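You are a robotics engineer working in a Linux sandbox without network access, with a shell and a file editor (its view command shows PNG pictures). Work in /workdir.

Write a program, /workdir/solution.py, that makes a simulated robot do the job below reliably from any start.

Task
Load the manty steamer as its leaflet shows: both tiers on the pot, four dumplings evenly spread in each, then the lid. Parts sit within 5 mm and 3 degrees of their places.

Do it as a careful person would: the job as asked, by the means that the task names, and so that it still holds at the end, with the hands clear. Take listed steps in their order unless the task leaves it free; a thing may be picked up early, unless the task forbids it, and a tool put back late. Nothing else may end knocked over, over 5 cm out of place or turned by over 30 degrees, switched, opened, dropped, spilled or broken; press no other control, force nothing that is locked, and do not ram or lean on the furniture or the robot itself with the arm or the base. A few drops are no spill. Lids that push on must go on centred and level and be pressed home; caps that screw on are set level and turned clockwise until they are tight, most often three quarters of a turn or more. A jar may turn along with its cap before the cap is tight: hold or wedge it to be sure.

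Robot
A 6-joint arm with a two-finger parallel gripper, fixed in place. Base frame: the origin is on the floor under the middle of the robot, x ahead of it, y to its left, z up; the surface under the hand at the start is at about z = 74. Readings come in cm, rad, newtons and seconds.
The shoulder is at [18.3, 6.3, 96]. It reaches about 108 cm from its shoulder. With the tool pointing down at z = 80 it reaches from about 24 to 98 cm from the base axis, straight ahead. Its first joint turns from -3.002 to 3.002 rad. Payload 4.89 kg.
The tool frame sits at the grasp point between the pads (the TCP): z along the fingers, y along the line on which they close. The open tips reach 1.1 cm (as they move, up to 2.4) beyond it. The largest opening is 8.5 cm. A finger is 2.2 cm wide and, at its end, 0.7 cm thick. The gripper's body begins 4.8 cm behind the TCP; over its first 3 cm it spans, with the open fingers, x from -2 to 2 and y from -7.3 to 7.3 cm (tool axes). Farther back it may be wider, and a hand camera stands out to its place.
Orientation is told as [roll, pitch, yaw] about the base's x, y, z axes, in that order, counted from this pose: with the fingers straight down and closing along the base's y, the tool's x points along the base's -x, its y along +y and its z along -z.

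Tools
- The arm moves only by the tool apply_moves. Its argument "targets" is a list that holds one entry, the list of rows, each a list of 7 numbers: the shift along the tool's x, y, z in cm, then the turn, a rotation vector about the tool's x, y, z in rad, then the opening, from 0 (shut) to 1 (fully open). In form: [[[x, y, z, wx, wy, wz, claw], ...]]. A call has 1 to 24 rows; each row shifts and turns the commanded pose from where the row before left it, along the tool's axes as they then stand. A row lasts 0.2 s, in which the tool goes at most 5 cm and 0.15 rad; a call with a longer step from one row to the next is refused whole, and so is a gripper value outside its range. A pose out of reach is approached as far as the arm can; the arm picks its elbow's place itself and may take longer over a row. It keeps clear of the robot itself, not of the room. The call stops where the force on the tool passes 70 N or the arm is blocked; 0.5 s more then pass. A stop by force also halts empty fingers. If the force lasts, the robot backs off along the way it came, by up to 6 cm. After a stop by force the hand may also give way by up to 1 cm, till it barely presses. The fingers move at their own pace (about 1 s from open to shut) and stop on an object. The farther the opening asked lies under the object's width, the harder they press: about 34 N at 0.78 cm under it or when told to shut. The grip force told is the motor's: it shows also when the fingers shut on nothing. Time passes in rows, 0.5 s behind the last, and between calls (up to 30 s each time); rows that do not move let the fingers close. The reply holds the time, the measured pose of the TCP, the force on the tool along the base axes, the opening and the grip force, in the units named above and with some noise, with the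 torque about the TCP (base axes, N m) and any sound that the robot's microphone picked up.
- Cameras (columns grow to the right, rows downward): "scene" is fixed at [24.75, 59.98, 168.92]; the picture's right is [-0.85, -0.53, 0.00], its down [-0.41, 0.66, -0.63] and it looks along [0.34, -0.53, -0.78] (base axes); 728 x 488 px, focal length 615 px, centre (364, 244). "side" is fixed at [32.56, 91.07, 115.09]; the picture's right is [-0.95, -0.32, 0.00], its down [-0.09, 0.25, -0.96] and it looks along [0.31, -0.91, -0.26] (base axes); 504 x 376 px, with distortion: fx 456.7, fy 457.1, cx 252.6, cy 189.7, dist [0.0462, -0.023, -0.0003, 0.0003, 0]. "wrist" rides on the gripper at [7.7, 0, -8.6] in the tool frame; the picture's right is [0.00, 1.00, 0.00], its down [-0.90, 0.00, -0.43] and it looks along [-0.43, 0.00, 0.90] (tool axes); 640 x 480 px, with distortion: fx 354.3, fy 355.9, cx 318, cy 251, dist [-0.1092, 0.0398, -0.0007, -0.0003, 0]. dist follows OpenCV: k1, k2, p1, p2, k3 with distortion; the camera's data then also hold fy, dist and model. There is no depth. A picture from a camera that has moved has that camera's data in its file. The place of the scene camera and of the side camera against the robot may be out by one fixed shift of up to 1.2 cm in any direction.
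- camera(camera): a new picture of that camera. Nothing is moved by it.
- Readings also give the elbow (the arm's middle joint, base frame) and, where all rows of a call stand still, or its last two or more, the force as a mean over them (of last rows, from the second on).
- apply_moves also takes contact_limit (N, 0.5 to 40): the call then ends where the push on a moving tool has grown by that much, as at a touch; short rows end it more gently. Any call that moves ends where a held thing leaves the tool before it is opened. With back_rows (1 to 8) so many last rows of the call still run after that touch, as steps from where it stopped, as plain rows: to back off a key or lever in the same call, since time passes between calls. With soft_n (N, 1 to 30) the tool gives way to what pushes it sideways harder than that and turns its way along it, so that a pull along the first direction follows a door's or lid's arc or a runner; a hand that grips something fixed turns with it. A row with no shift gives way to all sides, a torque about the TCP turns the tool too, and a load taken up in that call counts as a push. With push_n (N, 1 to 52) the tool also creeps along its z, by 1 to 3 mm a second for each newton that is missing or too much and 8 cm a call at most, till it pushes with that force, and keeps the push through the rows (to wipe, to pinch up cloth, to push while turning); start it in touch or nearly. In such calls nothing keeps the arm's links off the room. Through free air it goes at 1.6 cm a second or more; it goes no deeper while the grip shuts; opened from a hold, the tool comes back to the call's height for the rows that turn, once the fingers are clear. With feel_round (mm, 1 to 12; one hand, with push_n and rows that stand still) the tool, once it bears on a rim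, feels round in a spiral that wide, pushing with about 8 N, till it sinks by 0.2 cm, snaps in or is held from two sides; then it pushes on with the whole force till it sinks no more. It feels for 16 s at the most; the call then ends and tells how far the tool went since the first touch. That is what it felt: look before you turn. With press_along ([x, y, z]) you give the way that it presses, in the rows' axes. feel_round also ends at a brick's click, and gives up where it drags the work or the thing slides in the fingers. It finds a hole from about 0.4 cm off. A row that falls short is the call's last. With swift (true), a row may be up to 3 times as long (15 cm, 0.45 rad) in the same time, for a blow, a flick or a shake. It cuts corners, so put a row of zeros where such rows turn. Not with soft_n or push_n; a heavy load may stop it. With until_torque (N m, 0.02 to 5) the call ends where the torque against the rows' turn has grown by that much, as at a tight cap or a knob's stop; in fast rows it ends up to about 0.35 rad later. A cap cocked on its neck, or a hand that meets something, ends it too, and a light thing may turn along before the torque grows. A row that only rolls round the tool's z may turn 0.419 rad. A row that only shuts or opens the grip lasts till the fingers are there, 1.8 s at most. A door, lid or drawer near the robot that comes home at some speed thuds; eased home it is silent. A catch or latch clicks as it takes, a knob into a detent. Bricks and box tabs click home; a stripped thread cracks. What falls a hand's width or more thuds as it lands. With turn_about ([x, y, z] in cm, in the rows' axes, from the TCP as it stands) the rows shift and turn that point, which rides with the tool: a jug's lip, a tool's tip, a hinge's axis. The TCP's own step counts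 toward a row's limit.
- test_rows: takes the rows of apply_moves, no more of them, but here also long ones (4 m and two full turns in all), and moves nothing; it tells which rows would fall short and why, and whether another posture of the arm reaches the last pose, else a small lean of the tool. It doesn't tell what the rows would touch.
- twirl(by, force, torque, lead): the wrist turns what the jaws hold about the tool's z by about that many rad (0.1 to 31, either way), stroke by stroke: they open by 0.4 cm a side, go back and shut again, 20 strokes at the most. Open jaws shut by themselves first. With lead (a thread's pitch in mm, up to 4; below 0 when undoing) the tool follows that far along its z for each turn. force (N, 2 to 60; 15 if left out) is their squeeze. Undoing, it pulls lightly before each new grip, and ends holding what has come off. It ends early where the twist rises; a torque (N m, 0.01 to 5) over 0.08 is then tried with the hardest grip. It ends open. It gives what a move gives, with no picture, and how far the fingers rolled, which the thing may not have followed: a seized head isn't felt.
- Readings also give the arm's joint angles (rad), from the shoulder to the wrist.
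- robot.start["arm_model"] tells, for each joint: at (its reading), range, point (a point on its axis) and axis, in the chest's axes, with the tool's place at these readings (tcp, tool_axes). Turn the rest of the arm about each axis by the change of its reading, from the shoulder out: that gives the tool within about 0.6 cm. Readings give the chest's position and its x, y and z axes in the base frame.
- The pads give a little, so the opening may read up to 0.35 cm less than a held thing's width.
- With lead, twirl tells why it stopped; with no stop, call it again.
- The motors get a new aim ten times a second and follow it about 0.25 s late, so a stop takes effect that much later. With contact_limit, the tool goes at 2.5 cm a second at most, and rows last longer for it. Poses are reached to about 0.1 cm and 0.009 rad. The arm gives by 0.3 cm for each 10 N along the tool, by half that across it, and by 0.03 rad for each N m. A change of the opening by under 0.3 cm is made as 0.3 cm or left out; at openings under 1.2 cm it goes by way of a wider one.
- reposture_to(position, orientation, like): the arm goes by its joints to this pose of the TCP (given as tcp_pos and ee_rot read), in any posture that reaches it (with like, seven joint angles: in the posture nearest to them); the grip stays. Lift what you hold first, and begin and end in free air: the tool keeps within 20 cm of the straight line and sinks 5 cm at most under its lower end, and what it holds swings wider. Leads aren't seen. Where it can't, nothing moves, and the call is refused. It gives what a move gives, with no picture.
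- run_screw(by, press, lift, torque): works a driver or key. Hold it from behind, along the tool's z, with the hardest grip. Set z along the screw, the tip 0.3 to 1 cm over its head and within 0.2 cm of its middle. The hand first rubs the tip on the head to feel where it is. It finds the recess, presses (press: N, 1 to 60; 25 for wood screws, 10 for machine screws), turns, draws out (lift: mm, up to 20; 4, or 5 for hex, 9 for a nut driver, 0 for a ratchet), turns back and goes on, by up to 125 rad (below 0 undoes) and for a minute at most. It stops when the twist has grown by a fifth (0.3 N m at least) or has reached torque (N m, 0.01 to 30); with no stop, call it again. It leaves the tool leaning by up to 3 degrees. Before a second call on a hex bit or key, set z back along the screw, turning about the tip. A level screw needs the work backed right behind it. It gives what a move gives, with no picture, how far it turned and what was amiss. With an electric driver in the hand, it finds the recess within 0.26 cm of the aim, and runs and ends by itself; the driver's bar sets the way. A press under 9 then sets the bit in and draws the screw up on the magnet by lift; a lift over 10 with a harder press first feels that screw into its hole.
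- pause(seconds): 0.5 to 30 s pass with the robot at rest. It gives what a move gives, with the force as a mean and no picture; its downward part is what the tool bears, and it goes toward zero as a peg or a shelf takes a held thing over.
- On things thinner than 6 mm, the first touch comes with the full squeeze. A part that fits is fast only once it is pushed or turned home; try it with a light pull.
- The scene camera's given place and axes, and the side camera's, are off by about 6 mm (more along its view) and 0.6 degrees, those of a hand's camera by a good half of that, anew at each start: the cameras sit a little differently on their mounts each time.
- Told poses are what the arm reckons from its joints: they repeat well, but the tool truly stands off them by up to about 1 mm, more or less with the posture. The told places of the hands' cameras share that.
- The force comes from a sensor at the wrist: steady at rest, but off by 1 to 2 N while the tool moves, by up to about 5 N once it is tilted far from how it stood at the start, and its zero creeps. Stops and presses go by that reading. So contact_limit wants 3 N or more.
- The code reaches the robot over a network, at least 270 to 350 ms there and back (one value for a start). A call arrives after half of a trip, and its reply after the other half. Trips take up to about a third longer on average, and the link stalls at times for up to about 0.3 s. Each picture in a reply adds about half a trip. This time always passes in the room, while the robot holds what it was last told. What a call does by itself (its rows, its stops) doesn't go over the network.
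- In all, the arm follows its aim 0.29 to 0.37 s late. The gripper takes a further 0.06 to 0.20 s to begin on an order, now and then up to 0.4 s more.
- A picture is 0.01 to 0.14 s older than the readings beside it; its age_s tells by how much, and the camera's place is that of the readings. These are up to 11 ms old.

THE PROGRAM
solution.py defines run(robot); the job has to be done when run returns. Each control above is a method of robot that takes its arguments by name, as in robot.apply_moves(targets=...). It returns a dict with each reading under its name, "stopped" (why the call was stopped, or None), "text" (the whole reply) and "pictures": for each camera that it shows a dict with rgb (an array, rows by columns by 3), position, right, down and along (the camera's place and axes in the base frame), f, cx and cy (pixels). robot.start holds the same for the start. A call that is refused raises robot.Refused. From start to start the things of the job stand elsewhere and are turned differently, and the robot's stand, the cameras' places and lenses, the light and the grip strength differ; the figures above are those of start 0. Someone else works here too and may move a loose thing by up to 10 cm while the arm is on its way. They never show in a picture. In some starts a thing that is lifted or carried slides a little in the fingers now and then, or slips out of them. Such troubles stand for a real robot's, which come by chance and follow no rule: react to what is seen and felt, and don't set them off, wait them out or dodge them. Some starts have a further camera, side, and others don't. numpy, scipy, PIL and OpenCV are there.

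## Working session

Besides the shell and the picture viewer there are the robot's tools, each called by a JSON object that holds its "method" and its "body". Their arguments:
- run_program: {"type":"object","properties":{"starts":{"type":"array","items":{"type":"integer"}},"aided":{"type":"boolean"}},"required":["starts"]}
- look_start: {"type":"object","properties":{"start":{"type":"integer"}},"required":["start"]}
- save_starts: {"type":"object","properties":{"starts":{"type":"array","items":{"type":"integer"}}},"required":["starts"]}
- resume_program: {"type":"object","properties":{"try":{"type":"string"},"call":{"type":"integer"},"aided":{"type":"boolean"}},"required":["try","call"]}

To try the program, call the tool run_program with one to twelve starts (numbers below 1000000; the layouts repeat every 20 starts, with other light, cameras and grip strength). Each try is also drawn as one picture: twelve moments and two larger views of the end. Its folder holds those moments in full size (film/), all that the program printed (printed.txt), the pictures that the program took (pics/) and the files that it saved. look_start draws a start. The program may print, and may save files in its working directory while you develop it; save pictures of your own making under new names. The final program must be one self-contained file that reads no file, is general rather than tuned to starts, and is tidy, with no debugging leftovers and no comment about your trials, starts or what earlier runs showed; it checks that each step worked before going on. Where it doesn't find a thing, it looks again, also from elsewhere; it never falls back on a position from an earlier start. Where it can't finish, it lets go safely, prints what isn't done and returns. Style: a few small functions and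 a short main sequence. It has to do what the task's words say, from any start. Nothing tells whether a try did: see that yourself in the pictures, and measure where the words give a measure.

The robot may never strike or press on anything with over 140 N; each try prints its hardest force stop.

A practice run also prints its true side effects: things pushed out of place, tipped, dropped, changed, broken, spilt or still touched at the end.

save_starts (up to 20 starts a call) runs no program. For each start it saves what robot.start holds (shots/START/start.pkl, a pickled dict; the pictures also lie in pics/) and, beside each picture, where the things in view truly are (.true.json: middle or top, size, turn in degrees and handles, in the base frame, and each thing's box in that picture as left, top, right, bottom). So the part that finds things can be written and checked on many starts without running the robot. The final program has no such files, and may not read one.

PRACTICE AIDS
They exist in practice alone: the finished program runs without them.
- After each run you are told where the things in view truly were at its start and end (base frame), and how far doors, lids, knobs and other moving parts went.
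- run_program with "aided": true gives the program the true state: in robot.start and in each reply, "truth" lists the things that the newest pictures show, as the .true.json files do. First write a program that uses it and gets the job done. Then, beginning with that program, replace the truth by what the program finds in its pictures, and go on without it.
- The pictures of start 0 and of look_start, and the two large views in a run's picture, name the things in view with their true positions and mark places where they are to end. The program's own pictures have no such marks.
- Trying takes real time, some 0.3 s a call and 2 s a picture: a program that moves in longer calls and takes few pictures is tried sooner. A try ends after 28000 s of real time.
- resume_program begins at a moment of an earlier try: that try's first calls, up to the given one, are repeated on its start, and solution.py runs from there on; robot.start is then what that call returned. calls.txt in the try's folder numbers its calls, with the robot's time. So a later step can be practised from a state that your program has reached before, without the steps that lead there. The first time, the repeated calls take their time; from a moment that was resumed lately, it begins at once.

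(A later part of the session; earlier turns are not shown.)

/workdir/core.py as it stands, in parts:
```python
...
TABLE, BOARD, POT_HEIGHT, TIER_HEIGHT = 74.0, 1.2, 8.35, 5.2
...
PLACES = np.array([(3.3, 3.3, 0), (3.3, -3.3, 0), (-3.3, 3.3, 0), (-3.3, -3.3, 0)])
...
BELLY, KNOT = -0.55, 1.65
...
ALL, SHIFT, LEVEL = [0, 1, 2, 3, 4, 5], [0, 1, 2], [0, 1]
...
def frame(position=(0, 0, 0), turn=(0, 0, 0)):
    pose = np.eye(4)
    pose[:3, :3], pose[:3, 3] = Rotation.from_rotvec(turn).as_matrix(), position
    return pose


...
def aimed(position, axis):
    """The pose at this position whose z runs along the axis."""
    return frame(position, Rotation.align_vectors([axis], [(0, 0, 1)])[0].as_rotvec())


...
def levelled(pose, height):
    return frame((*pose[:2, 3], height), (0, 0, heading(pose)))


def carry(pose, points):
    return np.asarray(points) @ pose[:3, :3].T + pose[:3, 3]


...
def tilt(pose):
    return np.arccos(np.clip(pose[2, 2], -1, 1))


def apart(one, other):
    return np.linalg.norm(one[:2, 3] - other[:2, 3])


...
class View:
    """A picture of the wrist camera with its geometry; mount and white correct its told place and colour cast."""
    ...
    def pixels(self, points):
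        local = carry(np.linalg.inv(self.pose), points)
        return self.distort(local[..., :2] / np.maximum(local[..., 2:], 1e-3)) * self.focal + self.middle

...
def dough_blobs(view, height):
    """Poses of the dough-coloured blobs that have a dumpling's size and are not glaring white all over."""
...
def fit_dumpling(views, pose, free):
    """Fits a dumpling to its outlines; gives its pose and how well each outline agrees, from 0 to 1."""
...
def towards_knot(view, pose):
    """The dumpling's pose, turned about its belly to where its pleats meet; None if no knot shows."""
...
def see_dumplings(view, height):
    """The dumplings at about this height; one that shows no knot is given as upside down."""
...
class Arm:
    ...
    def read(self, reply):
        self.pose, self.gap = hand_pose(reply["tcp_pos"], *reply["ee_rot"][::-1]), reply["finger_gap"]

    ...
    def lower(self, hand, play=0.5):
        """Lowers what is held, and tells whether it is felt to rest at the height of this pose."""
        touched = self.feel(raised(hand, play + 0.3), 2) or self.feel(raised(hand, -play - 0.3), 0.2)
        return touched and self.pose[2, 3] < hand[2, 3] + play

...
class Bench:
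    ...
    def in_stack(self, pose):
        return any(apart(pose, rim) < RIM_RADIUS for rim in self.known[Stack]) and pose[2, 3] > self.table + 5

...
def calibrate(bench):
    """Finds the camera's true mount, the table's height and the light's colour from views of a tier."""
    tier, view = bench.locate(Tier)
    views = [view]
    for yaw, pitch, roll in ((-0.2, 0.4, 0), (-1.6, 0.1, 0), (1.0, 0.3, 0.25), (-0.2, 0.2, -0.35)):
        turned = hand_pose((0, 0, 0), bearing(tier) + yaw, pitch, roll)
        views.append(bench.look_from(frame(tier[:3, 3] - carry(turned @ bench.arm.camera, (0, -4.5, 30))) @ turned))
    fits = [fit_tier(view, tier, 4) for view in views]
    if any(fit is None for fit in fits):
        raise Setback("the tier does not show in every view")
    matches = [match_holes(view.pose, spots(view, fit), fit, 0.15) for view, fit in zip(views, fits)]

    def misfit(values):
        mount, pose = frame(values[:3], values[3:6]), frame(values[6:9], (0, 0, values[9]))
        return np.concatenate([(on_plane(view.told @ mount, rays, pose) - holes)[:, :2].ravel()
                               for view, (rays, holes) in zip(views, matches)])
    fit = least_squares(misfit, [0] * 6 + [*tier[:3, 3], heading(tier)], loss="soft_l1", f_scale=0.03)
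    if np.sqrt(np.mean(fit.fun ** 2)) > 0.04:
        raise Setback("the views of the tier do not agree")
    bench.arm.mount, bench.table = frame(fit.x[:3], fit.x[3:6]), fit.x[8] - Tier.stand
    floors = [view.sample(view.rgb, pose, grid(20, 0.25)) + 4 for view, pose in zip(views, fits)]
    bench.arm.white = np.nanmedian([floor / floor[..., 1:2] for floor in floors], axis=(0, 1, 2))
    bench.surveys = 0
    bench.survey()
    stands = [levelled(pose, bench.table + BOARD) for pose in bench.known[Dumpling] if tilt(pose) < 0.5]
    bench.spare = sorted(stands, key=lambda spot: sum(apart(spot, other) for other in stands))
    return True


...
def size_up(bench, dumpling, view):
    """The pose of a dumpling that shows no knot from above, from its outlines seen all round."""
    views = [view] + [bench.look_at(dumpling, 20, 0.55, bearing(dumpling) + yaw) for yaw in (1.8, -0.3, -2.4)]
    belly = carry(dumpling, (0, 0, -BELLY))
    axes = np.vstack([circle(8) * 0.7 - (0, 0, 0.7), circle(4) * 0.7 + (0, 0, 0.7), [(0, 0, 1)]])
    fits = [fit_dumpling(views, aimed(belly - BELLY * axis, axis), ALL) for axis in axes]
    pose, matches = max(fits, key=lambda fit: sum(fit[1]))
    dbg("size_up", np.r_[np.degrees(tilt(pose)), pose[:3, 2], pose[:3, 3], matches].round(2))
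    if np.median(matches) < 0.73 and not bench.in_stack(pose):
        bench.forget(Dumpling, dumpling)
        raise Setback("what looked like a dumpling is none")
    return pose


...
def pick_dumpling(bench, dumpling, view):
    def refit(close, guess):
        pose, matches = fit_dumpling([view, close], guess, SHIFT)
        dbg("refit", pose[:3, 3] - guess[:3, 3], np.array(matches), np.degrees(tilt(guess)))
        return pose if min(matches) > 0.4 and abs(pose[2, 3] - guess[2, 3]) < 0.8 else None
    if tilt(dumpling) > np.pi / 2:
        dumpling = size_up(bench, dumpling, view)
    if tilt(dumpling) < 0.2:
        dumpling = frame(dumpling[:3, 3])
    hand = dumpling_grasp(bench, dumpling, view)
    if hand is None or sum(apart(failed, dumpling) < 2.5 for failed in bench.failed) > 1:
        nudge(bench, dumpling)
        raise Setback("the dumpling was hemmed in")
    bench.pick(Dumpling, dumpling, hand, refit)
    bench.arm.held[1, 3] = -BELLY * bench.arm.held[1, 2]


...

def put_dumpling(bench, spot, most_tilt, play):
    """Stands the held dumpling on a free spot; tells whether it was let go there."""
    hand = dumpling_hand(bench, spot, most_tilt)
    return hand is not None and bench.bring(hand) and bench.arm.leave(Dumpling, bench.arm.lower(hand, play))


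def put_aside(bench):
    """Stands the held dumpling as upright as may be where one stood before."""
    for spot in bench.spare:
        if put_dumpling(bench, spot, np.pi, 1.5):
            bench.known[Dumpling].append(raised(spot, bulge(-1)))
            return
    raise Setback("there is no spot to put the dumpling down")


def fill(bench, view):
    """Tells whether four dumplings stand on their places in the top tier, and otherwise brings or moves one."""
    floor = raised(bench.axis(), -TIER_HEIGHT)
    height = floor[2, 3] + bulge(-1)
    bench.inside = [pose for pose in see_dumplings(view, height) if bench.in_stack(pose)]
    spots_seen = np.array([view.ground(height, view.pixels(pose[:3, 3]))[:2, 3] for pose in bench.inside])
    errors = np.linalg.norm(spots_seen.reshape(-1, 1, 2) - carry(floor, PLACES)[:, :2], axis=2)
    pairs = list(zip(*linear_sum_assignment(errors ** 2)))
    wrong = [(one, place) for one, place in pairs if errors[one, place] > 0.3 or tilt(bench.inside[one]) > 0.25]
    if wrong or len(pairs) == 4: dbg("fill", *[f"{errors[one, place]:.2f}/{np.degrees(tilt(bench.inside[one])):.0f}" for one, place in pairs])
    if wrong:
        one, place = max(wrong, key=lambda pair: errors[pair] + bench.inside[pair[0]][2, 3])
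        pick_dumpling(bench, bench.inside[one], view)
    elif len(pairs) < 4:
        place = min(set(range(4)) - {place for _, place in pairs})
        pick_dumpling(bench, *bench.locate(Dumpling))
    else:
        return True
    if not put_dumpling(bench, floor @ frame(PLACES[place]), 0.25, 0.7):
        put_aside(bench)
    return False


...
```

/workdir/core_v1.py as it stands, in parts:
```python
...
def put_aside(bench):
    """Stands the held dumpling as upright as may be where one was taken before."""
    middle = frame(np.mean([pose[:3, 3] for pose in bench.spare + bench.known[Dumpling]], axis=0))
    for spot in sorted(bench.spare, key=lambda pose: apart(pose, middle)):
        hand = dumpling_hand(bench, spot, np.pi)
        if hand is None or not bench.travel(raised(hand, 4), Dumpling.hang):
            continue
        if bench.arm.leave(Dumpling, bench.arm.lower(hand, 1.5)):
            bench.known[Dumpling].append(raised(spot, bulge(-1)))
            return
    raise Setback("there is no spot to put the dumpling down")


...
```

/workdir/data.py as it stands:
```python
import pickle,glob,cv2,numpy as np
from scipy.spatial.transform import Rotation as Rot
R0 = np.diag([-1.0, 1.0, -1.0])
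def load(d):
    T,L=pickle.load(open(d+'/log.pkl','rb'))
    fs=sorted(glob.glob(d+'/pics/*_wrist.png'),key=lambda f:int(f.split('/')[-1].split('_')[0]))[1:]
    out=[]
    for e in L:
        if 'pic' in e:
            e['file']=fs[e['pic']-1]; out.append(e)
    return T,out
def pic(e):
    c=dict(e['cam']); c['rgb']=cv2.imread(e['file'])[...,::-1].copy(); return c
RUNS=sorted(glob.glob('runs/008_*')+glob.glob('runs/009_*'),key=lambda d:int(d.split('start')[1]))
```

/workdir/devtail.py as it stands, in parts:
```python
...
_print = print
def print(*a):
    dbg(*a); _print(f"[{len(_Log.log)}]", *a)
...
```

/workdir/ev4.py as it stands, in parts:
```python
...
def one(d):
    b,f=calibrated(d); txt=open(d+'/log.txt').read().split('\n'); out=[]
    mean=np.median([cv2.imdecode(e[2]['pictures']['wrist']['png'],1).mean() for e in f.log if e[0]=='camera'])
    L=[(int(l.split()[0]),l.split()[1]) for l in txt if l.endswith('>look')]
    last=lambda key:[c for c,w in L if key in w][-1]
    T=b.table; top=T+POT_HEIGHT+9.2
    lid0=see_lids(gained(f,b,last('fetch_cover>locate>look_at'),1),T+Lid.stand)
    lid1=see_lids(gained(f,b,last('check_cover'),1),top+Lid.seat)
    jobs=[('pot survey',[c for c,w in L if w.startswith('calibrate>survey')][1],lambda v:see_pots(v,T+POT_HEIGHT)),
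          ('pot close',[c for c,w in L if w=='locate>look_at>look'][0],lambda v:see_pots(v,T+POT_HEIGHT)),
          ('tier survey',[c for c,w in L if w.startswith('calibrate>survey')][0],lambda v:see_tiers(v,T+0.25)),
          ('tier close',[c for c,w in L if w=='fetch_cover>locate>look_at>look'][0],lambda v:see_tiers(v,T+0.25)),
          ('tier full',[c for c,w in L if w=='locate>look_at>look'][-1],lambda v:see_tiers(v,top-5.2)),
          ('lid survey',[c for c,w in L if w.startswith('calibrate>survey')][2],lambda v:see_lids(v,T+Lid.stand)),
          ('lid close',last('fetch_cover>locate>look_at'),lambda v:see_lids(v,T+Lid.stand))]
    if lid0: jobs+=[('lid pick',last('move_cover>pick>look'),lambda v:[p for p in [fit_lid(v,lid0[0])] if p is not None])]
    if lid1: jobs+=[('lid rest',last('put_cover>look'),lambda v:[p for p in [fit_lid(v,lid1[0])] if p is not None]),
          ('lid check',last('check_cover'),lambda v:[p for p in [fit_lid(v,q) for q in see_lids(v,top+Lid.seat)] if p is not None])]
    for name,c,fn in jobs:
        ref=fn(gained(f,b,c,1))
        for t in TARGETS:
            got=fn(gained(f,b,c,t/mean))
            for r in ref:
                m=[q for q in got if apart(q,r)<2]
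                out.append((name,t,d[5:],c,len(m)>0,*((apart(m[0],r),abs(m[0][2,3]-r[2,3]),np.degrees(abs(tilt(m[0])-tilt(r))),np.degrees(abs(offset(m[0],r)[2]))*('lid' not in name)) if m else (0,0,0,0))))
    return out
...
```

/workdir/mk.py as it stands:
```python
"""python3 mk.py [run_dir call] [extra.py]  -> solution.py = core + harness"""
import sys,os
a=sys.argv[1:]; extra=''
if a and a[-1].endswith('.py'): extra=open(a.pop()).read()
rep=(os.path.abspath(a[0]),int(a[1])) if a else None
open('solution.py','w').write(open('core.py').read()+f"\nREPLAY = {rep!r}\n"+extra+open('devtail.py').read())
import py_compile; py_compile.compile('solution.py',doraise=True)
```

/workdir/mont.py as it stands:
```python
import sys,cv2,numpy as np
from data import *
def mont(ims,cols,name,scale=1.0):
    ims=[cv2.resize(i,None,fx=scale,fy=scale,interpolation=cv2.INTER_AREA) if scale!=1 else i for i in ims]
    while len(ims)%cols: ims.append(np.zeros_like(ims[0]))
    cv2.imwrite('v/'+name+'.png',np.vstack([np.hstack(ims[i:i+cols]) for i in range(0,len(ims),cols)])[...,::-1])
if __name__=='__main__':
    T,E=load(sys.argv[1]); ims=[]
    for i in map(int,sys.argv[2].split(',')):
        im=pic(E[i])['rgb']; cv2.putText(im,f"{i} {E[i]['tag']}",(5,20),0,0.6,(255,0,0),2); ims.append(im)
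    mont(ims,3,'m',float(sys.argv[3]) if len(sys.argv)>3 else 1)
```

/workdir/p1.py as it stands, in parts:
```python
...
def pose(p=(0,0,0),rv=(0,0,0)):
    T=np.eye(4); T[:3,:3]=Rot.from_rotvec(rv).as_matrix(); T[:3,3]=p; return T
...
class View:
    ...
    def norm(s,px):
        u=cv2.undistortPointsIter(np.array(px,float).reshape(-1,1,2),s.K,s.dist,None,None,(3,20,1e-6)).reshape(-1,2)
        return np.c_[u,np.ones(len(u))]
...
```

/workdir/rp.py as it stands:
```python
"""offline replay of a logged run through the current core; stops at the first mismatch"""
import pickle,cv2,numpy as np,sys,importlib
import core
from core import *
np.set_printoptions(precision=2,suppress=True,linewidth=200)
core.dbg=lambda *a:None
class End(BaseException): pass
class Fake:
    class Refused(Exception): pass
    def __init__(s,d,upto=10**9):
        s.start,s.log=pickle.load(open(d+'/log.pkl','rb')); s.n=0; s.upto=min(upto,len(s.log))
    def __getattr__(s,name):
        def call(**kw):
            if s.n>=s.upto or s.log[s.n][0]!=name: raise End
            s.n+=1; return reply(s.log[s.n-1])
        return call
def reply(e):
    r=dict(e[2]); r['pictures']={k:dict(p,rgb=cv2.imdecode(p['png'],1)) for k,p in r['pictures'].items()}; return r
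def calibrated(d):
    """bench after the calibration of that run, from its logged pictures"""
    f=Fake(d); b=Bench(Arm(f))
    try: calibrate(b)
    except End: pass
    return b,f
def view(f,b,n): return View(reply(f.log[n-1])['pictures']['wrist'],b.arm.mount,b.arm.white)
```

```bash
cd /workdir && python3 - <<'E'
s=open('core.py').read()
def rep(a,b,n=1):
    global s
    assert s.count(a)==n,(a,s.count(a))
    s=s.replace(a,b)
rep('''    stands = [levelled(pose, bench.table + BOARD) for pose in bench.known[Dumpling] if tilt(pose) < 0.5]
    bench.spare = sorted(stands, key=lambda spot: sum(apart(spot, other) for other in stands))
''','''    stands = [frame((*pose[:2, 3], bench.table + BOARD)) for pose in bench.known[Dumpling]]
    bench.spare = sorted(stands, key=lambda spot: sum(apart(spot, other) for other in stands))[:6]
''')
rep('def put_dumpling(bench, spot, most_tilt, play):','def put_dumpling(bench, spot, most_tilt):')
rep('bench.arm.lower(hand, play))','bench.arm.lower(hand, 1.5))')
rep('put_dumpling(bench, spot, np.pi, 1.5)','put_dumpling(bench, spot, np.pi)')
rep('floor @ frame(PLACES[place]), 0.25, 0.7)','floor @ frame(PLACES[place]), 0.25)')
rep('''    """The pose of a dumpling that shows no knot from above, from its outlines seen all round."""
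    views =''','''    """A dumpling's pose; where no knot shows from above, it is found from the outlines seen all round."""
    if tilt(dumpling) < np.pi / 2:
        return dumpling
    views =''')
rep('''    belly = carry(dumpling, (0, 0, -BELLY))
    axes =''','''    axes =''')
rep('aimed(belly - BELLY * axis, axis), ALL) for axis in axes]','aimed(dumpling[:3, 3], axis), ALL) for axis in axes]')
rep('''    if tilt(dumpling) > np.pi / 2:
        dumpling = size_up(bench, dumpling, view)
''','''    dumpling = size_up(bench, dumpling, view)
''')
rep('''    bench.inside = [pose for pose in see_dumplings(view, height) if bench.in_stack(pose)]
''','''    bench.inside = [size_up(bench, pose, view) for pose in see_dumplings(view, height) if bench.in_stack(pose)]
''')
open('core.py','w').write(s)
E
OMP_NUM_THREADS=1 python3 t10.py 2>&1 | cut -c1-150 | head -24
cat > inj_t.py <<'E'

_rng = np.random.default_rng()
_MEAN, _BLUR, _gain, _count = _rng.uniform(135, 165), _rng.choice([0.01, 0.9]), [], 0
_init = View.__init__
def _view(self, picture, mount, white):
    rgb = np.asarray(picture["rgb"], np.float32)
    if len(_gain) < 4:
        _gain.append(rgb.mean())
        if len(_gain) == 4: print("INJECT mean", round(_MEAN), "from", round(float(np.mean(_gain))), "blur", _BLUR)
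    _init(self, dict(picture, rgb=np.minimum(cv2.GaussianBlur(rgb, (0, 0), float(_BLUR)) * float(max(_MEAN / np.mean(_gain), 1)), 255)), mount, white)
View.__init__ = _view
def inject(robot, where, kw):
    """tips a dumpling into the tier"""
    global _count
    rows = kw["targets"][0]
    if where == "fill>put_dumpling>lower" and len(rows) < 5 and _count < 3 and _rng.random() < 0.35:
        _count += 1
        s = float(_rng.choice([-1, 1]))
        robot.apply_moves(targets=[[[0, 0, -3, 0, 0, 0, 0]] + [[0, 0, 0, 0, 0.14 * s, 0, 0]] * 7])
        reply = robot.apply_moves(targets=[[[0, 0, 0, 0, 0, 0, 0.8]]])
        _print("   tipped near", reply["tcp_pos"])
        robot.apply_moves(targets=[[[0, 0, -3, 0, 0, 0, 0.8]] + [[0, 0, 0, 0, -0.14 * s, 0, 0.8]] * 7])
        return robot.apply_moves(targets=[[[0.] * 7]])
    return robot.apply_moves(**kw)
E
python3 mk.py
```

```text
015_start29 194 old [ 34.24   0.04  -0.56   0.83  47.14 -59.54  76.24   0.91   0.82   0.79   0.78]
      g 1.0 first 180 [ 34.25   0.04  -0.56   0.83  47.14 -59.54  76.24   0.88   0.82   0.78   0.78]
      g 1.3 first 180 [ 34.19   0.04  -0.56   0.83  47.14 -59.54  76.24   0.88   0.81   0.79   0.78]
015_start34 211 old [ 10.43  -0.07   0.17   0.98  46.82 -88.48  76.28   0.52   0.54   0.56   0.48]
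      g 1.0 first 180 [169.42  -0.03   0.18  -0.98  47.   -88.62  74.92   0.76   0.63   0.75   0.61]
      not seen
016_start37 199 old [138.59   0.46   0.47  -0.75  52.61 -37.12  75.54   0.85   0.88   0.82   0.04]
      g 1.0 first 180 [138.81   0.47   0.47  -0.75  52.61 -37.12  75.53   0.85   0.86   0.83   0.03]
      g 1.4 first 180 [143.69   0.45   0.38  -0.81  52.61 -37.18  75.48   0.91   0.84   0.77   0.03]
016_start37 366 old [148.75  -0.31  -0.42  -0.85  49.22 -55.92  76.61   0.87   0.77   0.82   0.82]
      g 1.0 first 180 [148.73  -0.31  -0.42  -0.85  49.23 -55.92  76.6    0.87   0.76   0.82   0.83]
      g 1.4 first 180 [148.66  -0.31  -0.42  -0.85  49.22 -55.92  76.63   0.87   0.76   0.82   0.83]
016_start39 298 old [136.15   0.46   0.52  -0.72  58.22 -36.96  75.67   0.88   0.84   0.82   0.21]
      g 1.0 first 180 [136.6    0.45   0.52  -0.73  58.22 -36.95  75.67   0.86   0.84   0.8    0.25]
      g 1.3 first 180 [135.11   0.48   0.51  -0.71  58.24 -36.95  75.67   0.9    0.81   0.83   0.16]
016_start39 322 old [144.51  -0.45  -0.37  -0.81  49.7  -58.54  76.75   0.84   0.8    0.65   0.86]
      g 1.0 first 180 [141.3   -0.49  -0.39  -0.78  49.68 -58.55  76.78   0.89   0.71   0.71   0.87]
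      g 1.2 first 180 [143.35  -0.47  -0.37  -0.8   49.69 -58.54  76.78   0.84   0.77   0.68   0.87]
017_start40 244 old [155.47   0.36  -0.2   -0.91  59.98 -73.03  75.38   0.33   0.47   0.52   0.47]
      g 1.0 first 180 [ 68.51  -0.47   0.8    0.37  59.61 -72.44  75.99   0.63   0.42   0.76   0.44]
      not seen
017_start40 293 old [  6.1   -0.05   0.09   0.99  51.54 -88.42  76.42   0.54   0.6    0.65   0.51]
      not seen
      not seen
```

{"method": "run_program", "body": {"starts": [55]}}

```text
start 55: the program ran to its end; ended at 502 s after 275 calls; force stops 0; side effects: none; picture: runs/024_start55/film.png
truly, at the start (base frame, cm): steamer pot middle [52.9, -24.3, 78.2], turned -91.0 degrees; steamer tier middle [41.9, 3.0, 76.8], turned -81.0 degrees; frozen dumpling middle [46.3, -41.5, 76.9], turned 139.0 degrees; frozen dumpling middle [44.6, -49.8, 76.9], turned 137.0 degrees; frozen dumpling middle [44.6, -57.2, 76.9], turned -176.0 degrees; frozen dumpling middle [48.0, -64.4, 76.9], turned -36.0 degrees; steamer tier middle [69.1, 3.7, 76.8], turned -85.0 degrees; frozen dumpling middle [37.3, -38.6, 76.9], turned -39.0 degrees; frozen dumpling middle [36.8, -49.8, 76.9], turned -35.0 degrees; frozen dumpling middle [36.8, -57.2, 76.9], turned 12.0 degrees; frozen dumpling middle [32.9, -69.7, 76.3], turned 143.0 degrees; steamer lid middle [65.3, -50.2, 76.9], turned 17.0 degrees; checked towel middle [46.9, 27.2, 76.0], its own corners [[43.9, 34.1, 74.1], [56.3, 29.2, 74.1], [58.5, 19.7, 74.1], [36.6, 25.2, 74.2]], 22% lying open
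truly, at the end (base frame, cm): steamer pot middle [52.9, -24.3, 78.2], turned -91.0 degrees; steamer tier middle [53.0, -24.3, 84.3], turned -91.0 degrees; frozen dumpling middle [49.7, -20.9, 83.6], turned 59.0 degrees; frozen dumpling middle [56.2, -27.6, 83.6], turned 137.0 degrees; frozen dumpling middle [56.4, -21.1, 83.6], turned -95.0 degrees; frozen dumpling middle [49.6, -27.4, 88.2], turned -106.0 degrees; steamer tier middle [52.9, -24.1, 88.9], turned -91.0 degrees; frozen dumpling middle [49.8, -20.9, 88.2], turned -29.0 degrees; frozen dumpling middle [49.6, -27.5, 83.6], turned 75.0 degrees; frozen dumpling middle [56.1, -27.6, 88.2], turned 32.0 degrees; frozen dumpling middle [56.5, -21.0, 88.2], turned -68.0 degrees; steamer lid middle [53.0, -24.1, 93.6], turned 46.0 degrees
[218] Setback: what looked like a dumpling is none.
```

```bash
cd /workdir && python3 mk.py inj_t.py
```

```text
(no output)
```

{"method": "run_program", "body": {"starts": [66,67,68,69,70,71]}}

```text
start 66: the program ran to its end; ended at 1911 s after 996 calls; force stops 0; side effects: none; picture: runs/025_start66/film.png
truly, at the start (base frame, cm): steamer pot middle [47.7, -18.9, 78.2], turned -89.0 degrees; steamer tier middle [36.8, 7.5, 76.8], turned -88.0 degrees; frozen dumpling middle [39.6, -37.4, 76.9], turned 90.0 degrees; frozen dumpling middle [42.3, -44.5, 76.9], turned 165.0 degrees; frozen dumpling middle [39.6, -52.2, 76.9], turned -176.0 degrees; frozen dumpling middle [35.8, -62.4, 76.9], turned 25.0 degrees; steamer tier middle [60.0, 9.8, 76.8], turned -88.0 degrees; frozen dumpling middle [32.2, -34.1, 76.9], turned 84.0 degrees; frozen dumpling middle [31.1, -43.4, 76.9], turned 131.0 degrees; frozen dumpling middle [28.5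, -52.8, 76.9], turned 87.0 degrees; frozen dumpling middle [25.8, -61.7, 76.2], turned 8.0 degrees; steamer lid middle [61.7, -50.1, 76.9], turned -113.0 degrees; dumpling board middle [35.7, -48.5, 74.6], turned -90.0 degrees
truly, at the end (base frame, cm): steamer pot middle [47.7, -18.9, 78.2], turned -89.0 degrees; steamer tier middle [47.8, -18.9, 84.3], turned -88.0 degrees; frozen dumpling middle [39.8, -37.6, 77.5], turned 34.0 degrees; frozen dumpling middle [51.1, -22.1, 83.6], turned -175.0 degrees; frozen dumpling middle [44.5, -22.3, 83.6], turned -70.0 degrees; frozen dumpling middle [44.3, -15.7, 83.6], turned 65.0 degrees; steamer tier middle [47.6, -18.7, 88.9], turned -88.0 degrees; frozen dumpling middle [50.9, -15.5, 88.2], turned 13.0 degrees; frozen dumpling middle [51.1, -22.0, 88.2], turned -41.0 degrees; frozen dumpling middle [51.0, -15.5, 83.6], turned -144.0 degrees; frozen dumpling middle [44.4, -22.2, 88.2], turned 58.0 degrees; steamer lid middle [61.7, -50.1, 76.9], turned -113.0 degrees; dumpling board middle [35.7, -48.5, 74.6], turned -90.0 degrees
truly, parts that move: light switch rocker turns from -7 (shut) to 7 (open) degrees: 7 at the start, 7 to 7 on the way, 7 at the end
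[6] INJECT mean 156 from 116 blur 0.01
   tipped near [51.12, -22.21, 92.78]
[55] Setback: it has slipped out of the fingers.
   tipped near [44.66, -22.3, 92.63]
[111] Setback: it has slipped out of the fingers.
   tipped near [44.52, -22.3, 92.68]
[153] Setback: it has slipped out of the fingers.
[412] Setback: no dumpling is to be seen.
[488] Setback: no dumpling is to be seen.
[558] Setback: no dumpling is to be seen.
[643] Setback: no dumpling is to be seen.
[724] Setback: no dumpling is to be seen.
[802] Setback: no dumpling is to be seen.
[903] Setback: no dumpling is to be seen.
[985] Setback: no dumpling is to be seen.
[987] Not done: 2 of 2 tiers are on, the top one with 3 of 4 dumplings, and the lid is not.

start 67: the program ran to its end; ended at 992 s after 538 calls; force stops 0; side effects: none; picture: runs/025_start67/film.png
truly, at the start (base frame, cm): steamer pot middle [69.0, -18.1, 78.2], turned -18.0 degrees; steamer tier middle [52.4, 8.6, 76.8], turned -89.0 degrees; frozen dumpling middle [57.7, -38.0, 76.9], turned 159.0 degrees; frozen dumpling middle [59.3, -45.3, 76.3], turned -87.0 degrees; frozen dumpling middle [53.3, -52.1, 76.9], turned -178.0 degrees; frozen dumpling middle [54.7, -62.8, 76.9], turned 80.0 degrees; steamer tier middle [73.0, 7.5, 76.8], turned -90.0 degrees; frozen dumpling middle [45.0, -34.0, 76.9], turned 19.0 degrees; frozen dumpling middle [44.2, -42.3, 76.9], turned -73.0 degrees; frozen dumpling middle [45.5, -51.9, 76.9], turned 10.0 degrees; frozen dumpling middle [46.4, -64.7, 76.3], turned -96.0 degrees; steamer lid middle [73.5, -51.7, 76.9], turned -4.0 degrees; checked towel middle [56.9, 32.2, 76.0], its own corners [[53.9, 39.1, 74.1], [66.3, 34.1, 74.1], [68.5, 24.7, 74.1], [46.6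, 30.2, 74.2]], 22% lying open; steamer leaflet middle [94.5, 8.1, 88.3], turned -87.0 degrees
truly, at the end (base frame, cm): steamer pot middle [69.0, -18.1, 78.2], turned -18.0 degrees; steamer tier middle [69.1, -18.2, 84.3], turned -17.0 degrees; frozen dumpling middle [73.2, -16.0, 83.6], turned -122.0 degrees; frozen dumpling middle [71.4, -22.4, 83.6], turned -147.0 degrees; frozen dumpling middle [66.8, -14.1, 83.6], turned -98.0 degrees; frozen dumpling middle [64.9, -20.5, 83.6], turned -174.0 degrees; steamer tier middle [69.2, -18.2, 88.9], turned -17.0 degrees; frozen dumpling middle [73.2, -16.0, 88.2], turned 100.0 degrees; frozen dumpling middle [71.3, -22.3, 88.2], turned -75.0 degrees; frozen dumpling middle [66.9, -14.1, 88.2], turned 20.0 degrees; frozen dumpling middle [46.4, -64.7, 76.3], turned -97.0 degrees; steamer lid middle [73.5, -51.7, 76.9], turned -4.0 degrees; kefir jar lid middle [62.0, -78.2, 74.7], turned 90.0 degrees; dumpling board middle [49.5, -48.3, 74.6], turned -92.0 degrees; kefir jar lid middle [70.2, -78.2, 74.7], turned 90.0 degrees; kefir jar lid middle [62.0, -86.0, 74.7], turned 90.0 degrees
[6] INJECT mean 163 from 97 blur 0.9
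[44] Setback: it has slipped out of the fingers.
   tipped near [66.72, -14.11, 92.79]
[118] Setback: it has slipped out of the fingers.
   tipped near [66.91, -14.09, 92.71]
[163] Setback: it has slipped out of the fingers.
[317] Setback: what looked like a dumpling is none.
[344] Setback: what looked like a dumpling is none.
[379] Setback: what looked like a dumpling is none.
[406] Setback: what looked like a dumpling is none.
[441] Setback: what looked like a dumpling is none.
[468] Setback: what looked like a dumpling is none.
[503] Setback: what looked like a dumpling is none.
[530] Setback: what looked like a dumpling is none.
[532] Not done: 2 of 2 tiers are on, the top one with 3 of 4 dumplings, and the lid is not.

start 68: the program ran to its end; ended at 781 s after 391 calls; force stops 0; side effects: none; picture: runs/025_start68/film.png
truly, at the start (base frame, cm): steamer pot middle [62.1, -15.0, 78.2], turned -173.0 degrees; steamer tier middle [51.6, 10.2, 76.8], turned -87.0 degrees; frozen dumpling middle [55.0, -30.9, 76.9], turned -108.0 degrees; frozen dumpling middle [57.7, -39.5, 76.9], turned 23.0 degrees; frozen dumpling middle [53.5, -46.8, 76.9], turned 179.0 degrees; frozen dumpling middle [57.0, -54.0, 76.9], turned -164.0 degrees; steamer tier middle [75.7, 6.7, 76.8], turned -179.0 degrees; frozen dumpling middle [41.4, -28.4, 76.3], turned 43.0 degrees; frozen dumpling middle [46.4, -38.8, 76.9], turned -40.0 degrees; frozen dumpling middle [45.8, -46.2, 76.9], turned 7.0 degrees; frozen dumpling middle [45.3, -56.3, 76.9], turned -160.0 degrees; steamer lid middle [75.1, -38.9, 76.9], turned -70.0 degrees; checked towel middle [56.9, 37.2, 76.0], its own corners [[53.9, 44.1, 74.1], [66.3, 39.1, 74.1], [68.5, 29.7, 74.1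], [46.6, 35.2, 74.2]], 22% lying open
truly, at the end (base frame, cm): steamer pot middle [62.1, -15.0, 78.2], turned -173.0 degrees; steamer tier middle [62.2, -14.9, 88.9], turned -173.0 degrees; frozen dumpling middle [65.9, -17.9, 83.6], turned -134.0 degrees; frozen dumpling middle [58.5, -12.1, 83.6], turned 36.0 degrees; frozen dumpling middle [59.2, -18.6, 83.6], turned -70.0 degrees; frozen dumpling middle [65.1, -11.2, 88.2], turned -55.0 degrees; steamer tier middle [62.2, -15.0, 84.3], turned -173.0 degrees; frozen dumpling middle [65.1, -11.4, 83.6], turned -82.0 degrees; frozen dumpling middle [58.5, -12.0, 88.2], turned -21.0 degrees; frozen dumpling middle [59.4, -18.5, 88.2], turned 118.0 degrees; frozen dumpling middle [65.9, -17.8, 88.2], turned -130.0 degrees; steamer lid middle [62.2, -14.9, 93.6], turned -64.0 degrees
truly, parts that move: light switch rocker turns from -7 (shut) to 7 (open) degrees: 7 at the start, 7 to 7 on the way, 7 at the end; pink bun box left outer wall turns from 90 (shut) to 0 (open) degrees: 0 at the start, 0 to 0 on the way, 0 at the end; pink bun box right front ear turns from 90 (shut) to 0 (open) degrees: -0 at the start, -0 to -0 on the way, -0 at the end; pink bun box right outer wall turns from 90 (shut) to 0 (open) degrees: 0 at the start, 0 to 0 on the way, 0 at the end; pink bun box left front ear turns from 90 (shut) to 0 (open) degrees: -0 at the start, -0 to -0 on the way, -0 at the end
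[6] INJECT mean 160 from 120 blur 0.01
   tipped near [65.84, -17.95, 92.82]
[88] Setback: it has slipped out of the fingers.
   tipped near [65.78, -17.77, 92.76]
[129] Setback: it has slipped out of the fingers.
   tipped near [58.57, -11.99, 92.77]
[185] Setback: it has slipped out of the fingers.

start 69: the program ran to its end; ended at 834 s after 400 calls; force stops 0; side effects: none; picture: runs/025_start69/film.png
truly, at the start (base frame, cm): steamer pot middle [50.4, -14.2, 78.2], turned -93.0 degrees; steamer tier middle [41.1, 12.5, 76.8], turned -87.0 degrees; frozen dumpling middle [42.8, -32.5, 76.9], turned 95.0 degrees; frozen dumpling middle [43.5, -39.9, 76.9], turned 142.0 degrees; frozen dumpling middle [44.2, -47.3, 76.9], turned -171.0 degrees; frozen dumpling middle [47.1, -59.6, 76.4], turned 114.0 degrees; steamer tier middle [63.7, 15.9, 76.8], turned -91.0 degrees; frozen dumpling middle [35.1, -33.2, 76.9], turned -77.0 degrees; frozen dumpling middle [35.7, -40.6, 76.9], turned -30.0 degrees; frozen dumpling middle [36.4, -48.0, 76.9], turned 17.0 degrees; frozen dumpling middle [33.6, -58.9, 76.9], turned 173.0 degrees; steamer lid middle [63.8, -41.5, 76.9], turned -104.0 degrees; dumpling board middle [40.0, -43.9, 74.6], turned -85.0 degrees; kefir jar lid middle [52.0, -73.2, 74.7], turned 90.0 degrees
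truly, at the end (base frame, cm): steamer pot middle [50.4, -14.2, 78.2], turned -93.0 degrees; steamer tier middle [50.5, -14.3, 84.3], turned -92.0 degrees; frozen dumpling middle [47.2, -10.7, 83.6], turned 86.0 degrees; frozen dumpling middle [46.9, -17.4, 83.6], turned 83.0 degrees; frozen dumpling middle [53.5, -17.6, 88.2], turned 142.0 degrees; frozen dumpling middle [53.7, -11.1, 88.2], turned -124.0 degrees; steamer tier middle [50.5, -14.2, 88.9], turned -92.0 degrees; frozen dumpling middle [54.0, -11.0, 83.6], turned 25.0 degrees; frozen dumpling middle [53.6, -17.7, 83.6], turned -9.0 degrees; frozen dumpling middle [47.3, -10.7, 88.2], turned 87.0 degrees; frozen dumpling middle [47.0, -17.3, 88.2], turned -30.0 degrees; steamer lid middle [50.5, -14.2, 93.6], turned -77.0 degrees
truly, parts that move: pink bun box right outer wall turns from 90 (shut) to 0 (open) degrees: 0 at the start, 0 to 0 on the way, 0 at the end; light switch rocker turns from -7 (shut) to 7 (open) degrees: 7 at the start, 7 to 7 on the way, 7 at the end; pink bun box left inner wall turns from 90 (shut) to 0 (open) degrees: 0 at the start, 0 to 0 on the way, 0 at the end; pink bun box left outer wall turns from 90 (shut) to 0 (open) degrees: 0 at the start, 0 to 0 on the way, 0 at the end
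[6] INJECT mean 139 from 128 blur 0.01
   tipped near [47.3, -10.8, 92.76]
[55] Setback: it has slipped out of the fingers.
   tipped near [47.06, -17.39, 92.75]
[96] Setback: it has slipped out of the fingers.
   tipped near [47.25, -10.75, 97.5]
[187] Setback: it has slipped out of the fingers.
[244] Setback: it has slipped out of the fingers.
[255] Setback: what looked like a dumpling is none.

start 70: the program ran to its end; ended at 762 s after 408 calls; force stops 0; side effects: none; picture: runs/025_start70/film.png
truly, at the start (base frame, cm): steamer pot middle [70.9, -7.2, 78.2], turned 178.0 degrees; steamer tier middle [56.4, 18.6, 76.8], turned -94.0 degrees; frozen dumpling middle [57.4, -26.9, 76.9], turned 92.0 degrees; frozen dumpling middle [57.7, -34.3, 76.9], turned 139.0 degrees; frozen dumpling middle [57.9, -41.7, 76.9], turned -174.0 degrees; frozen dumpling middle [63.8, -54.2, 75.7], turned 143.0 degrees; steamer tier middle [81.2, 16.0, 76.8], turned -171.0 degrees; frozen dumpling middle [49.4, -21.9, 76.3], turned 116.0 degrees; frozen dumpling middle [49.9, -34.5, 76.9], turned -33.0 degrees; frozen dumpling middle [50.1, -41.9, 76.9], turned 14.0 degrees; frozen dumpling middle [56.2, -48.7, 76.9], turned -70.0 degrees; steamer lid middle [81.1, -32.6, 76.9], turned -116.0 degrees; checked towel middle [61.9, 42.2, 76.0], its own corners [[58.9, 49.1, 74.1], [71.3, 44.1, 74.1], [73.5, 34.7, 74.1], [51.6, 40.2, 74.2]], 22% lying open
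truly, at the end (base frame, cm): steamer pot middle [70.9, -7.2, 78.2], turned 178.0 degrees; steamer tier middle [71.0, -7.2, 88.9], turned 178.0 degrees; frozen dumpling middle [74.4, -4.0, 83.6], turned 175.0 degrees; frozen dumpling middle [74.1, -10.5, 83.6], turned -65.0 degrees; frozen dumpling middle [67.6, -10.3, 83.6], turned -74.0 degrees; frozen dumpling middle [67.9, -3.8, 88.2], turned 149.0 degrees; steamer tier middle [71.0, -7.3, 84.3], turned 177.0 degrees; frozen dumpling middle [67.6, -10.2, 88.2], turned -125.0 degrees; frozen dumpling middle [67.8, -3.8, 83.6], turned -34.0 degrees; frozen dumpling middle [74.1, -10.6, 88.2], turned 25.0 degrees; frozen dumpling middle [74.4, -4.0, 88.2], turned 114.0 degrees; steamer lid middle [71.0, -7.2, 93.6], turned -119.0 degrees
truly, parts that move: light switch rocker turns from -7 (shut) to 7 (open) degrees: 7 at the start, 7 to 7 on the way, 7 at the end
[6] INJECT mean 136 from 117 blur 0.01
   tipped near [74.53, -3.78, 92.78]
[79] Setback: it has slipped out of the fingers.
   tipped near [74.21, -10.49, 92.67]
[132] Setback: it has slipped out of the fingers.
   tipped near [74.45, -3.98, 97.54]
[255] Setback: it has slipped out of the fingers.

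start 71: the program ran to its end; ended at 964 s after 451 calls; force stops 0; side effects: none; picture: runs/025_start71/film.png
truly, at the start (base frame, cm): steamer pot middle [64.2, -8.2, 78.2], turned -92.0 degrees; steamer tier middle [51.1, 18.1, 76.8], turned -93.0 degrees; frozen dumpling middle [54.9, -27.2, 76.9], turned 22.0 degrees; frozen dumpling middle [52.9, -35.4, 76.9], turned 136.0 degrees; frozen dumpling middle [52.8, -42.8, 76.9], turned -177.0 degrees; frozen dumpling middle [51.8, -55.5, 76.3], turned 8.0 degrees; steamer tier middle [74.2, 19.7, 76.8], turned -90.0 degrees; frozen dumpling middle [48.0, -28.0, 76.9], turned 174.0 degrees; frozen dumpling middle [42.6, -35.8, 76.9], turned 74.0 degrees; frozen dumpling middle [45.0, -42.6, 76.9], turned 11.0 degrees; frozen dumpling middle [43.1, -55.1, 76.4], turned 26.0 degrees; steamer lid middle [74.2, -37.0, 76.9], turned 45.0 degrees; dumpling board middle [49.0, -39.0, 74.6], turned -91.0 degrees; kefir jar lid middle [62.0, -68.2, 74.7], turned 90.0 degrees
truly, at the end (base frame, cm): steamer pot middle [64.2, -8.2, 78.2], turned -92.0 degrees; steamer tier middle [64.2, -8.2, 84.3], turned -92.0 degrees; frozen dumpling middle [61.1, -4.8, 83.6], turned 12.0 degrees; frozen dumpling middle [67.4, -11.7, 83.6], turned -169.0 degrees; frozen dumpling middle [60.8, -11.3, 88.2], turned -122.0 degrees; frozen dumpling middle [60.8, -11.5, 83.6], turned 143.0 degrees; steamer tier middle [64.1, -8.2, 88.9], turned -92.0 degrees; frozen dumpling middle [67.7, -5.0, 83.6], turned -96.0 degrees; frozen dumpling middle [61.1, -4.8, 88.2], turned 84.0 degrees; frozen dumpling middle [67.6, -5.0, 88.2], turned -79.0 degrees; frozen dumpling middle [67.4, -11.5, 88.2], turned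 83.0 degrees; steamer lid middle [64.1, -8.2, 93.6], turned 73.0 degrees
truly, parts that move: pink bun box right outer wall turns from 90 (shut) to 0 (open) degrees: 0 at the start, 0 to 0 on the way, 0 at the end; pink bun box front wall turns from 90 (shut) to 0 (open) degrees: 0 at the start, 0 to 0 on the way, 0 at the end; light switch rocker turns from -7 (shut) to 7 (open) degrees: 7 at the start, 7 to 7 on the way, 7 at the end; pink bun box left inner wall turns from 90 (shut) to 0 (open) degrees: 0 at the start, 0 to 0 on the way, 0 at the end; pink bun box left wall top turns from 90 (shut) to 0 (open) degrees: 0 at the start, 0 to 0 on the way, 0 at the end
[6] INJECT mean 160 from 122 blur 0.9
   tipped near [61.03, -4.9, 92.9]
[55] Setback: it has slipped out of the fingers.
   tipped near [60.91, -11.32, 92.87]
[153] Setback: it has slipped out of the fingers.
   tipped near [60.85, -11.37, 92.87]
[210] Setback: it has slipped out of the fingers.
[409] Setback: the fingers have missed the lid.
```

```bash
cd /workdir && grep -E "size_up \[" runs/025_start67/log.txt | cut -c1-110; grep -hE "size_up \[" runs/025_start{66,68,69,70,71}/log.txt | cut -c1-110; cat > t12.py <<'E'
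from rp import *
import sys,re
from mont import mont
run=sys.argv[1]; tgt=np.array(eval(sys.argv[2])); lo,hi=int(sys.argv[3]),int(sys.argv[4])
txt=open(run+'/log.txt').read()
m=re.search(r'INJECT mean (\d+) from (\d+) blur ([\d.]+)',txt); g,bl=(int(m[1])/int(m[2]),float(m[3])) if m else (1,0.01)
b,f=calibrated(run); ims=[]
for l in txt.split('\n'):
    if not l.endswith('>look') or not lo<=int(l.split()[0])<=hi: continue
    c=int(l.split()[0]); p=reply(f.log[c-1])['pictures']['wrist']
    p['rgb']=np.minimum(cv2.GaussianBlur(p['rgb'].astype(np.float32),(0,0),bl)*g,255); v=View(p,b.arm.mount,b.arm.white)
    x,y=v.pixels(tgt).astype(int)
    if not(10<x<630 and 10<y<400): continue
    h=b.table+2.5; info=[]
    for q in dough_blobs(v,h):
        if np.linalg.norm(v.pixels(q[:3,3])-(x,y))*np.linalg.norm(tgt-v.eye)/355<2.5:
            pose,(m1,)=fit_dumpling([v],q,SHIFT); t=towards_knot(v,pose)
            pose,(m2,)=fit_dumpling([v],pose,ALL) if t is None else fit_dumpling([v],t,SHIFT)
            info.append(f'{m1:.2f} {m2:.2f} knot {t is not None} z {pose[2,3]-h:.1f}')
    print(len(ims)//2,l,info)
    r=int(4.5*355/np.linalg.norm(tgt-v.eye))
    cut=lambda im:cv2.resize(np.pad(im,((200,200),(200,200),(0,0)))[y+200-r:y+200+r,x+200-r:x+200+r],(160,160))
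    ims+=[cut(v.rgb.astype(np.uint8)),cut(np.repeat(np.clip(128+v.hue*350,0,255).astype(np.uint8)[...,None],3,2))]
    if len(ims)>=24: break
mont(ims,8,sys.argv[5],1)
E
python3 t12.py runs/025_start66 "(39.8,-37.6,77.5)" 300 470 m; python3 t12.py runs/025_start67 "(46.4,-64.7,76.3)" 280 350 m2; python3 -c "
import cv2,numpy as np
a,b=cv2.imread('v/m.png'),cv2.imread('v/m2.png'); cv2.imwrite('v/m.png',np.vstack([a,b]))"
```

```text
   # size_up [141.45   0.5   -0.37  -0.78  66.65 -17.64  83.43   0.9    0.54   0.56   0.69]
   # size_up [141.27   0.52  -0.35  -0.78  66.66 -17.63  83.48   0.91   0.46   0.57   0.63]
   # size_up [ 25.83  -0.02  -0.44   0.9   46.29 -64.74  76.25   0.91   0.76   0.58   0.66]
   # size_up [ 26.47  -0.    -0.45   0.9   46.31 -64.75  76.23   0.9    0.75   0.61   0.61]
   # size_up [ 26.61  -0.02  -0.45   0.89  46.28 -64.74  76.2    0.9    0.77   0.63   0.59]
   # size_up [ 27.25  -0.03  -0.46   0.89  46.3  -64.77  76.19   0.92   0.75   0.68   0.67]
   # size_up [ 24.17  -0.03  -0.41   0.91  46.28 -64.74  76.23   0.93   0.77   0.55   0.66]
   # size_up [ 25.94  -0.03  -0.44   0.9   46.29 -64.75  76.22   0.9    0.78   0.59   0.6 ]
   # size_up [ 25.62  -0.03  -0.43   0.9   46.3  -64.75  76.19   0.91   0.74   0.6    0.67]
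   # size_up [ 25.97  -0.03  -0.44   0.9   46.29 -64.76  76.16   0.92   0.74   0.59   0.66]
   # size_up [135.25   0.47  -0.52  -0.71  52.26 -23.39  83.57   0.72   0.68   0.76   0.7 ]
   # size_up [134.86   0.47  -0.53  -0.71  52.24 -23.37  83.67   0.7    0.43   0.75   0.62]
   # size_up [144.83  -0.42  -0.39  -0.82  44.   -24.31  83.42   0.66   0.48   0.64   0.79]
   # size_up [138.24  -0.47  -0.48  -0.75  44.01 -24.38  83.36   0.61   0.27   0.63   0.63]
   # size_up [ 73.35  -0.62  -0.73   0.29  44.85 -22.11  84.25   0.69   0.6    0.7    0.68]
   # size_up [146.21   0.32  -0.45  -0.83  42.94 -45.33  76.64   0.89   0.84   0.81   0.8 ]
   # size_up [141.02  -0.46   0.42  -0.78  63.78 -17.14  83.41   0.87   0.7    0.7    0.54]
   # size_up [139.85  -0.46   0.45  -0.76  63.79 -17.13  83.42   0.88   0.71   0.49   0.64]
   # size_up [148.08  -0.41   0.34  -0.85  63.93 -16.48  83.28   0.81   0.66   0.75   0.6 ]
   # size_up [141.35  -0.49   0.39  -0.78  63.88 -16.45  83.39   0.88   0.63   0.58   0.57]
   # size_up [143.26   0.52  -0.3   -0.8   61.43 -12.99  83.51   0.8    0.65   0.53   0.45]
   # size_up [143.95   0.51  -0.29  -0.81  61.43 -12.98  83.49   0.79   0.58   0.57   0.48]
   # size_up [138.3    0.52   0.41  -0.75  49.02 -16.26  83.39   0.94   0.7    0.74   0.64]
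   # size_up [138.56   0.52   0.41  -0.75  49.03 -16.28  83.38   0.92   0.66   0.73   0.59]
   # size_up [134.8   -0.38   0.6   -0.7   45.05 -10.49  88.02   0.84   0.58   0.32   0.7 ]
   # size_up [134.89  -0.38   0.6   -0.71  45.05 -10.49  88.05   0.86   0.62   0.23   0.67]
   # size_up [144.04  -0.03   0.59  -0.81  43.16 -44.99  76.65   0.89   0.74   0.63   0.62]
   # size_up [ 35.95   0.    -0.59   0.81  47.02 -59.59  76.14   0.87   0.81   0.71   0.79]
   # size_up [146.74  -0.04   0.55  -0.84  43.21 -45.02  76.7    0.84   0.94   0.83   0.75]
   # size_up [66.09  0.73  0.55  0.41 74.22 -4.11 84.29  0.78  0.68  0.66  0.64]
   # size_up [140.22  -0.45   0.45  -0.77  73.25  -8.03  83.5    0.86   0.72   0.7    0.65]
   # size_up [140.67  -0.46   0.44  -0.77  73.25  -8.02  83.47   0.86   0.71   0.58   0.63]
   # size_up [139.56  -0.6   -0.25  -0.76  72.92  -6.19  88.12   0.88   0.7    0.72   0.7 ]
   # size_up [140.03  -0.6   -0.22  -0.77  72.91  -6.17  88.14   0.89   0.68   0.6    0.73]
   # size_up [ 29.9   -0.03   0.5    0.87  49.45 -21.78  76.23   0.88   0.87   0.87   0.87]
   # size_up [143.3    0.43  -0.42  -0.8   61.72  -6.97  83.5    0.92   0.66   0.95   0.78]
   # size_up [143.86   0.41  -0.42  -0.81  61.71  -6.98  83.47   0.93   0.7    0.96   0.78]
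   # size_up [137.55   0.56   0.37  -0.74  62.91 -10.27  83.49   0.88   0.6    0.68   0.66]
   # size_up [137.75   0.56   0.37  -0.74  62.91 -10.26  83.47   0.89   0.63   0.69   0.64]
   # size_up [138.17   0.49   0.46  -0.75  63.05  -9.89  83.47   0.85   0.59   0.69   0.68]
   # size_up [138.82   0.47   0.47  -0.75  63.04  -9.9   83.47   0.86   0.61   0.74   0.53]
   # size_up [146.98   0.51  -0.19  -0.84  53.95 -43.3   76.74   0.92   0.86   0.81   0.87]
   # size_up [ 35.21  -0.08  -0.57   0.82  43.05 -55.12  76.13   0.87   0.78   0.81   0.67]
0 300 locate>look_at>look ['0.49 0.81 knot False z 0.2']
1 310 fill>locate>survey>look ['0.44 0.55 knot False z -0.7']
2 323 fill>locate>look_at>look ['0.50 0.51 knot True z 0.4']
3 326 fill>pick_dumpling>pick>look []
4 336 locate>look_at>look ['0.47 0.76 knot False z 0.2']
5 340 fill>locate>survey>look ['0.48 0.77 knot False z 0.8']
6 342 fill>locate>survey>look ['0.44 0.44 knot True z 0.4']
7 344 fill>locate>look_at>look ['0.43 0.44 knot True z 1.0']
8 346 fill>locate>survey>look ['0.46 0.57 knot False z -0.6']
9 369 fill>locate>survey>look ['0.53 0.53 knot True z -1.8']
10 371 fill>locate>survey>look ['0.46 0.47 knot True z 0.4']
11 380 fill>locate>survey>look ['0.46 0.61 knot False z -2.0']
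0 288 fill>locate>look_at>look ['0.62 0.84 knot False z -0.4']
1 305 fill>locate>look_at>look ['0.81 0.81 knot False z -0.3']
2 310 fill>pick_dumpling>size_up>look_at>look ['0.92 0.93 knot False z 0.5']
3 313 fill>pick_dumpling>size_up>look_at>look ['0.59 0.81 knot False z -0.3']
4 317 fill>pick_dumpling>size_up>look_at>look ['0.70 0.77 knot True z 0.3']
5 328 fill>locate>survey>look ['0.58 0.69 knot False z -0.6']
6 332 fill>locate>look_at>look ['0.83 0.83 knot False z -0.2']
7 337 fill>pick_dumpling>size_up>look_at>look ['0.92 0.94 knot False z 0.5']
8 340 fill>pick_dumpling>size_up>look_at>look ['0.58 0.81 knot False z -0.2']
9 344 fill>pick_dumpling>size_up>look_at>look ['0.68 0.72 knot True z 0.2']
```

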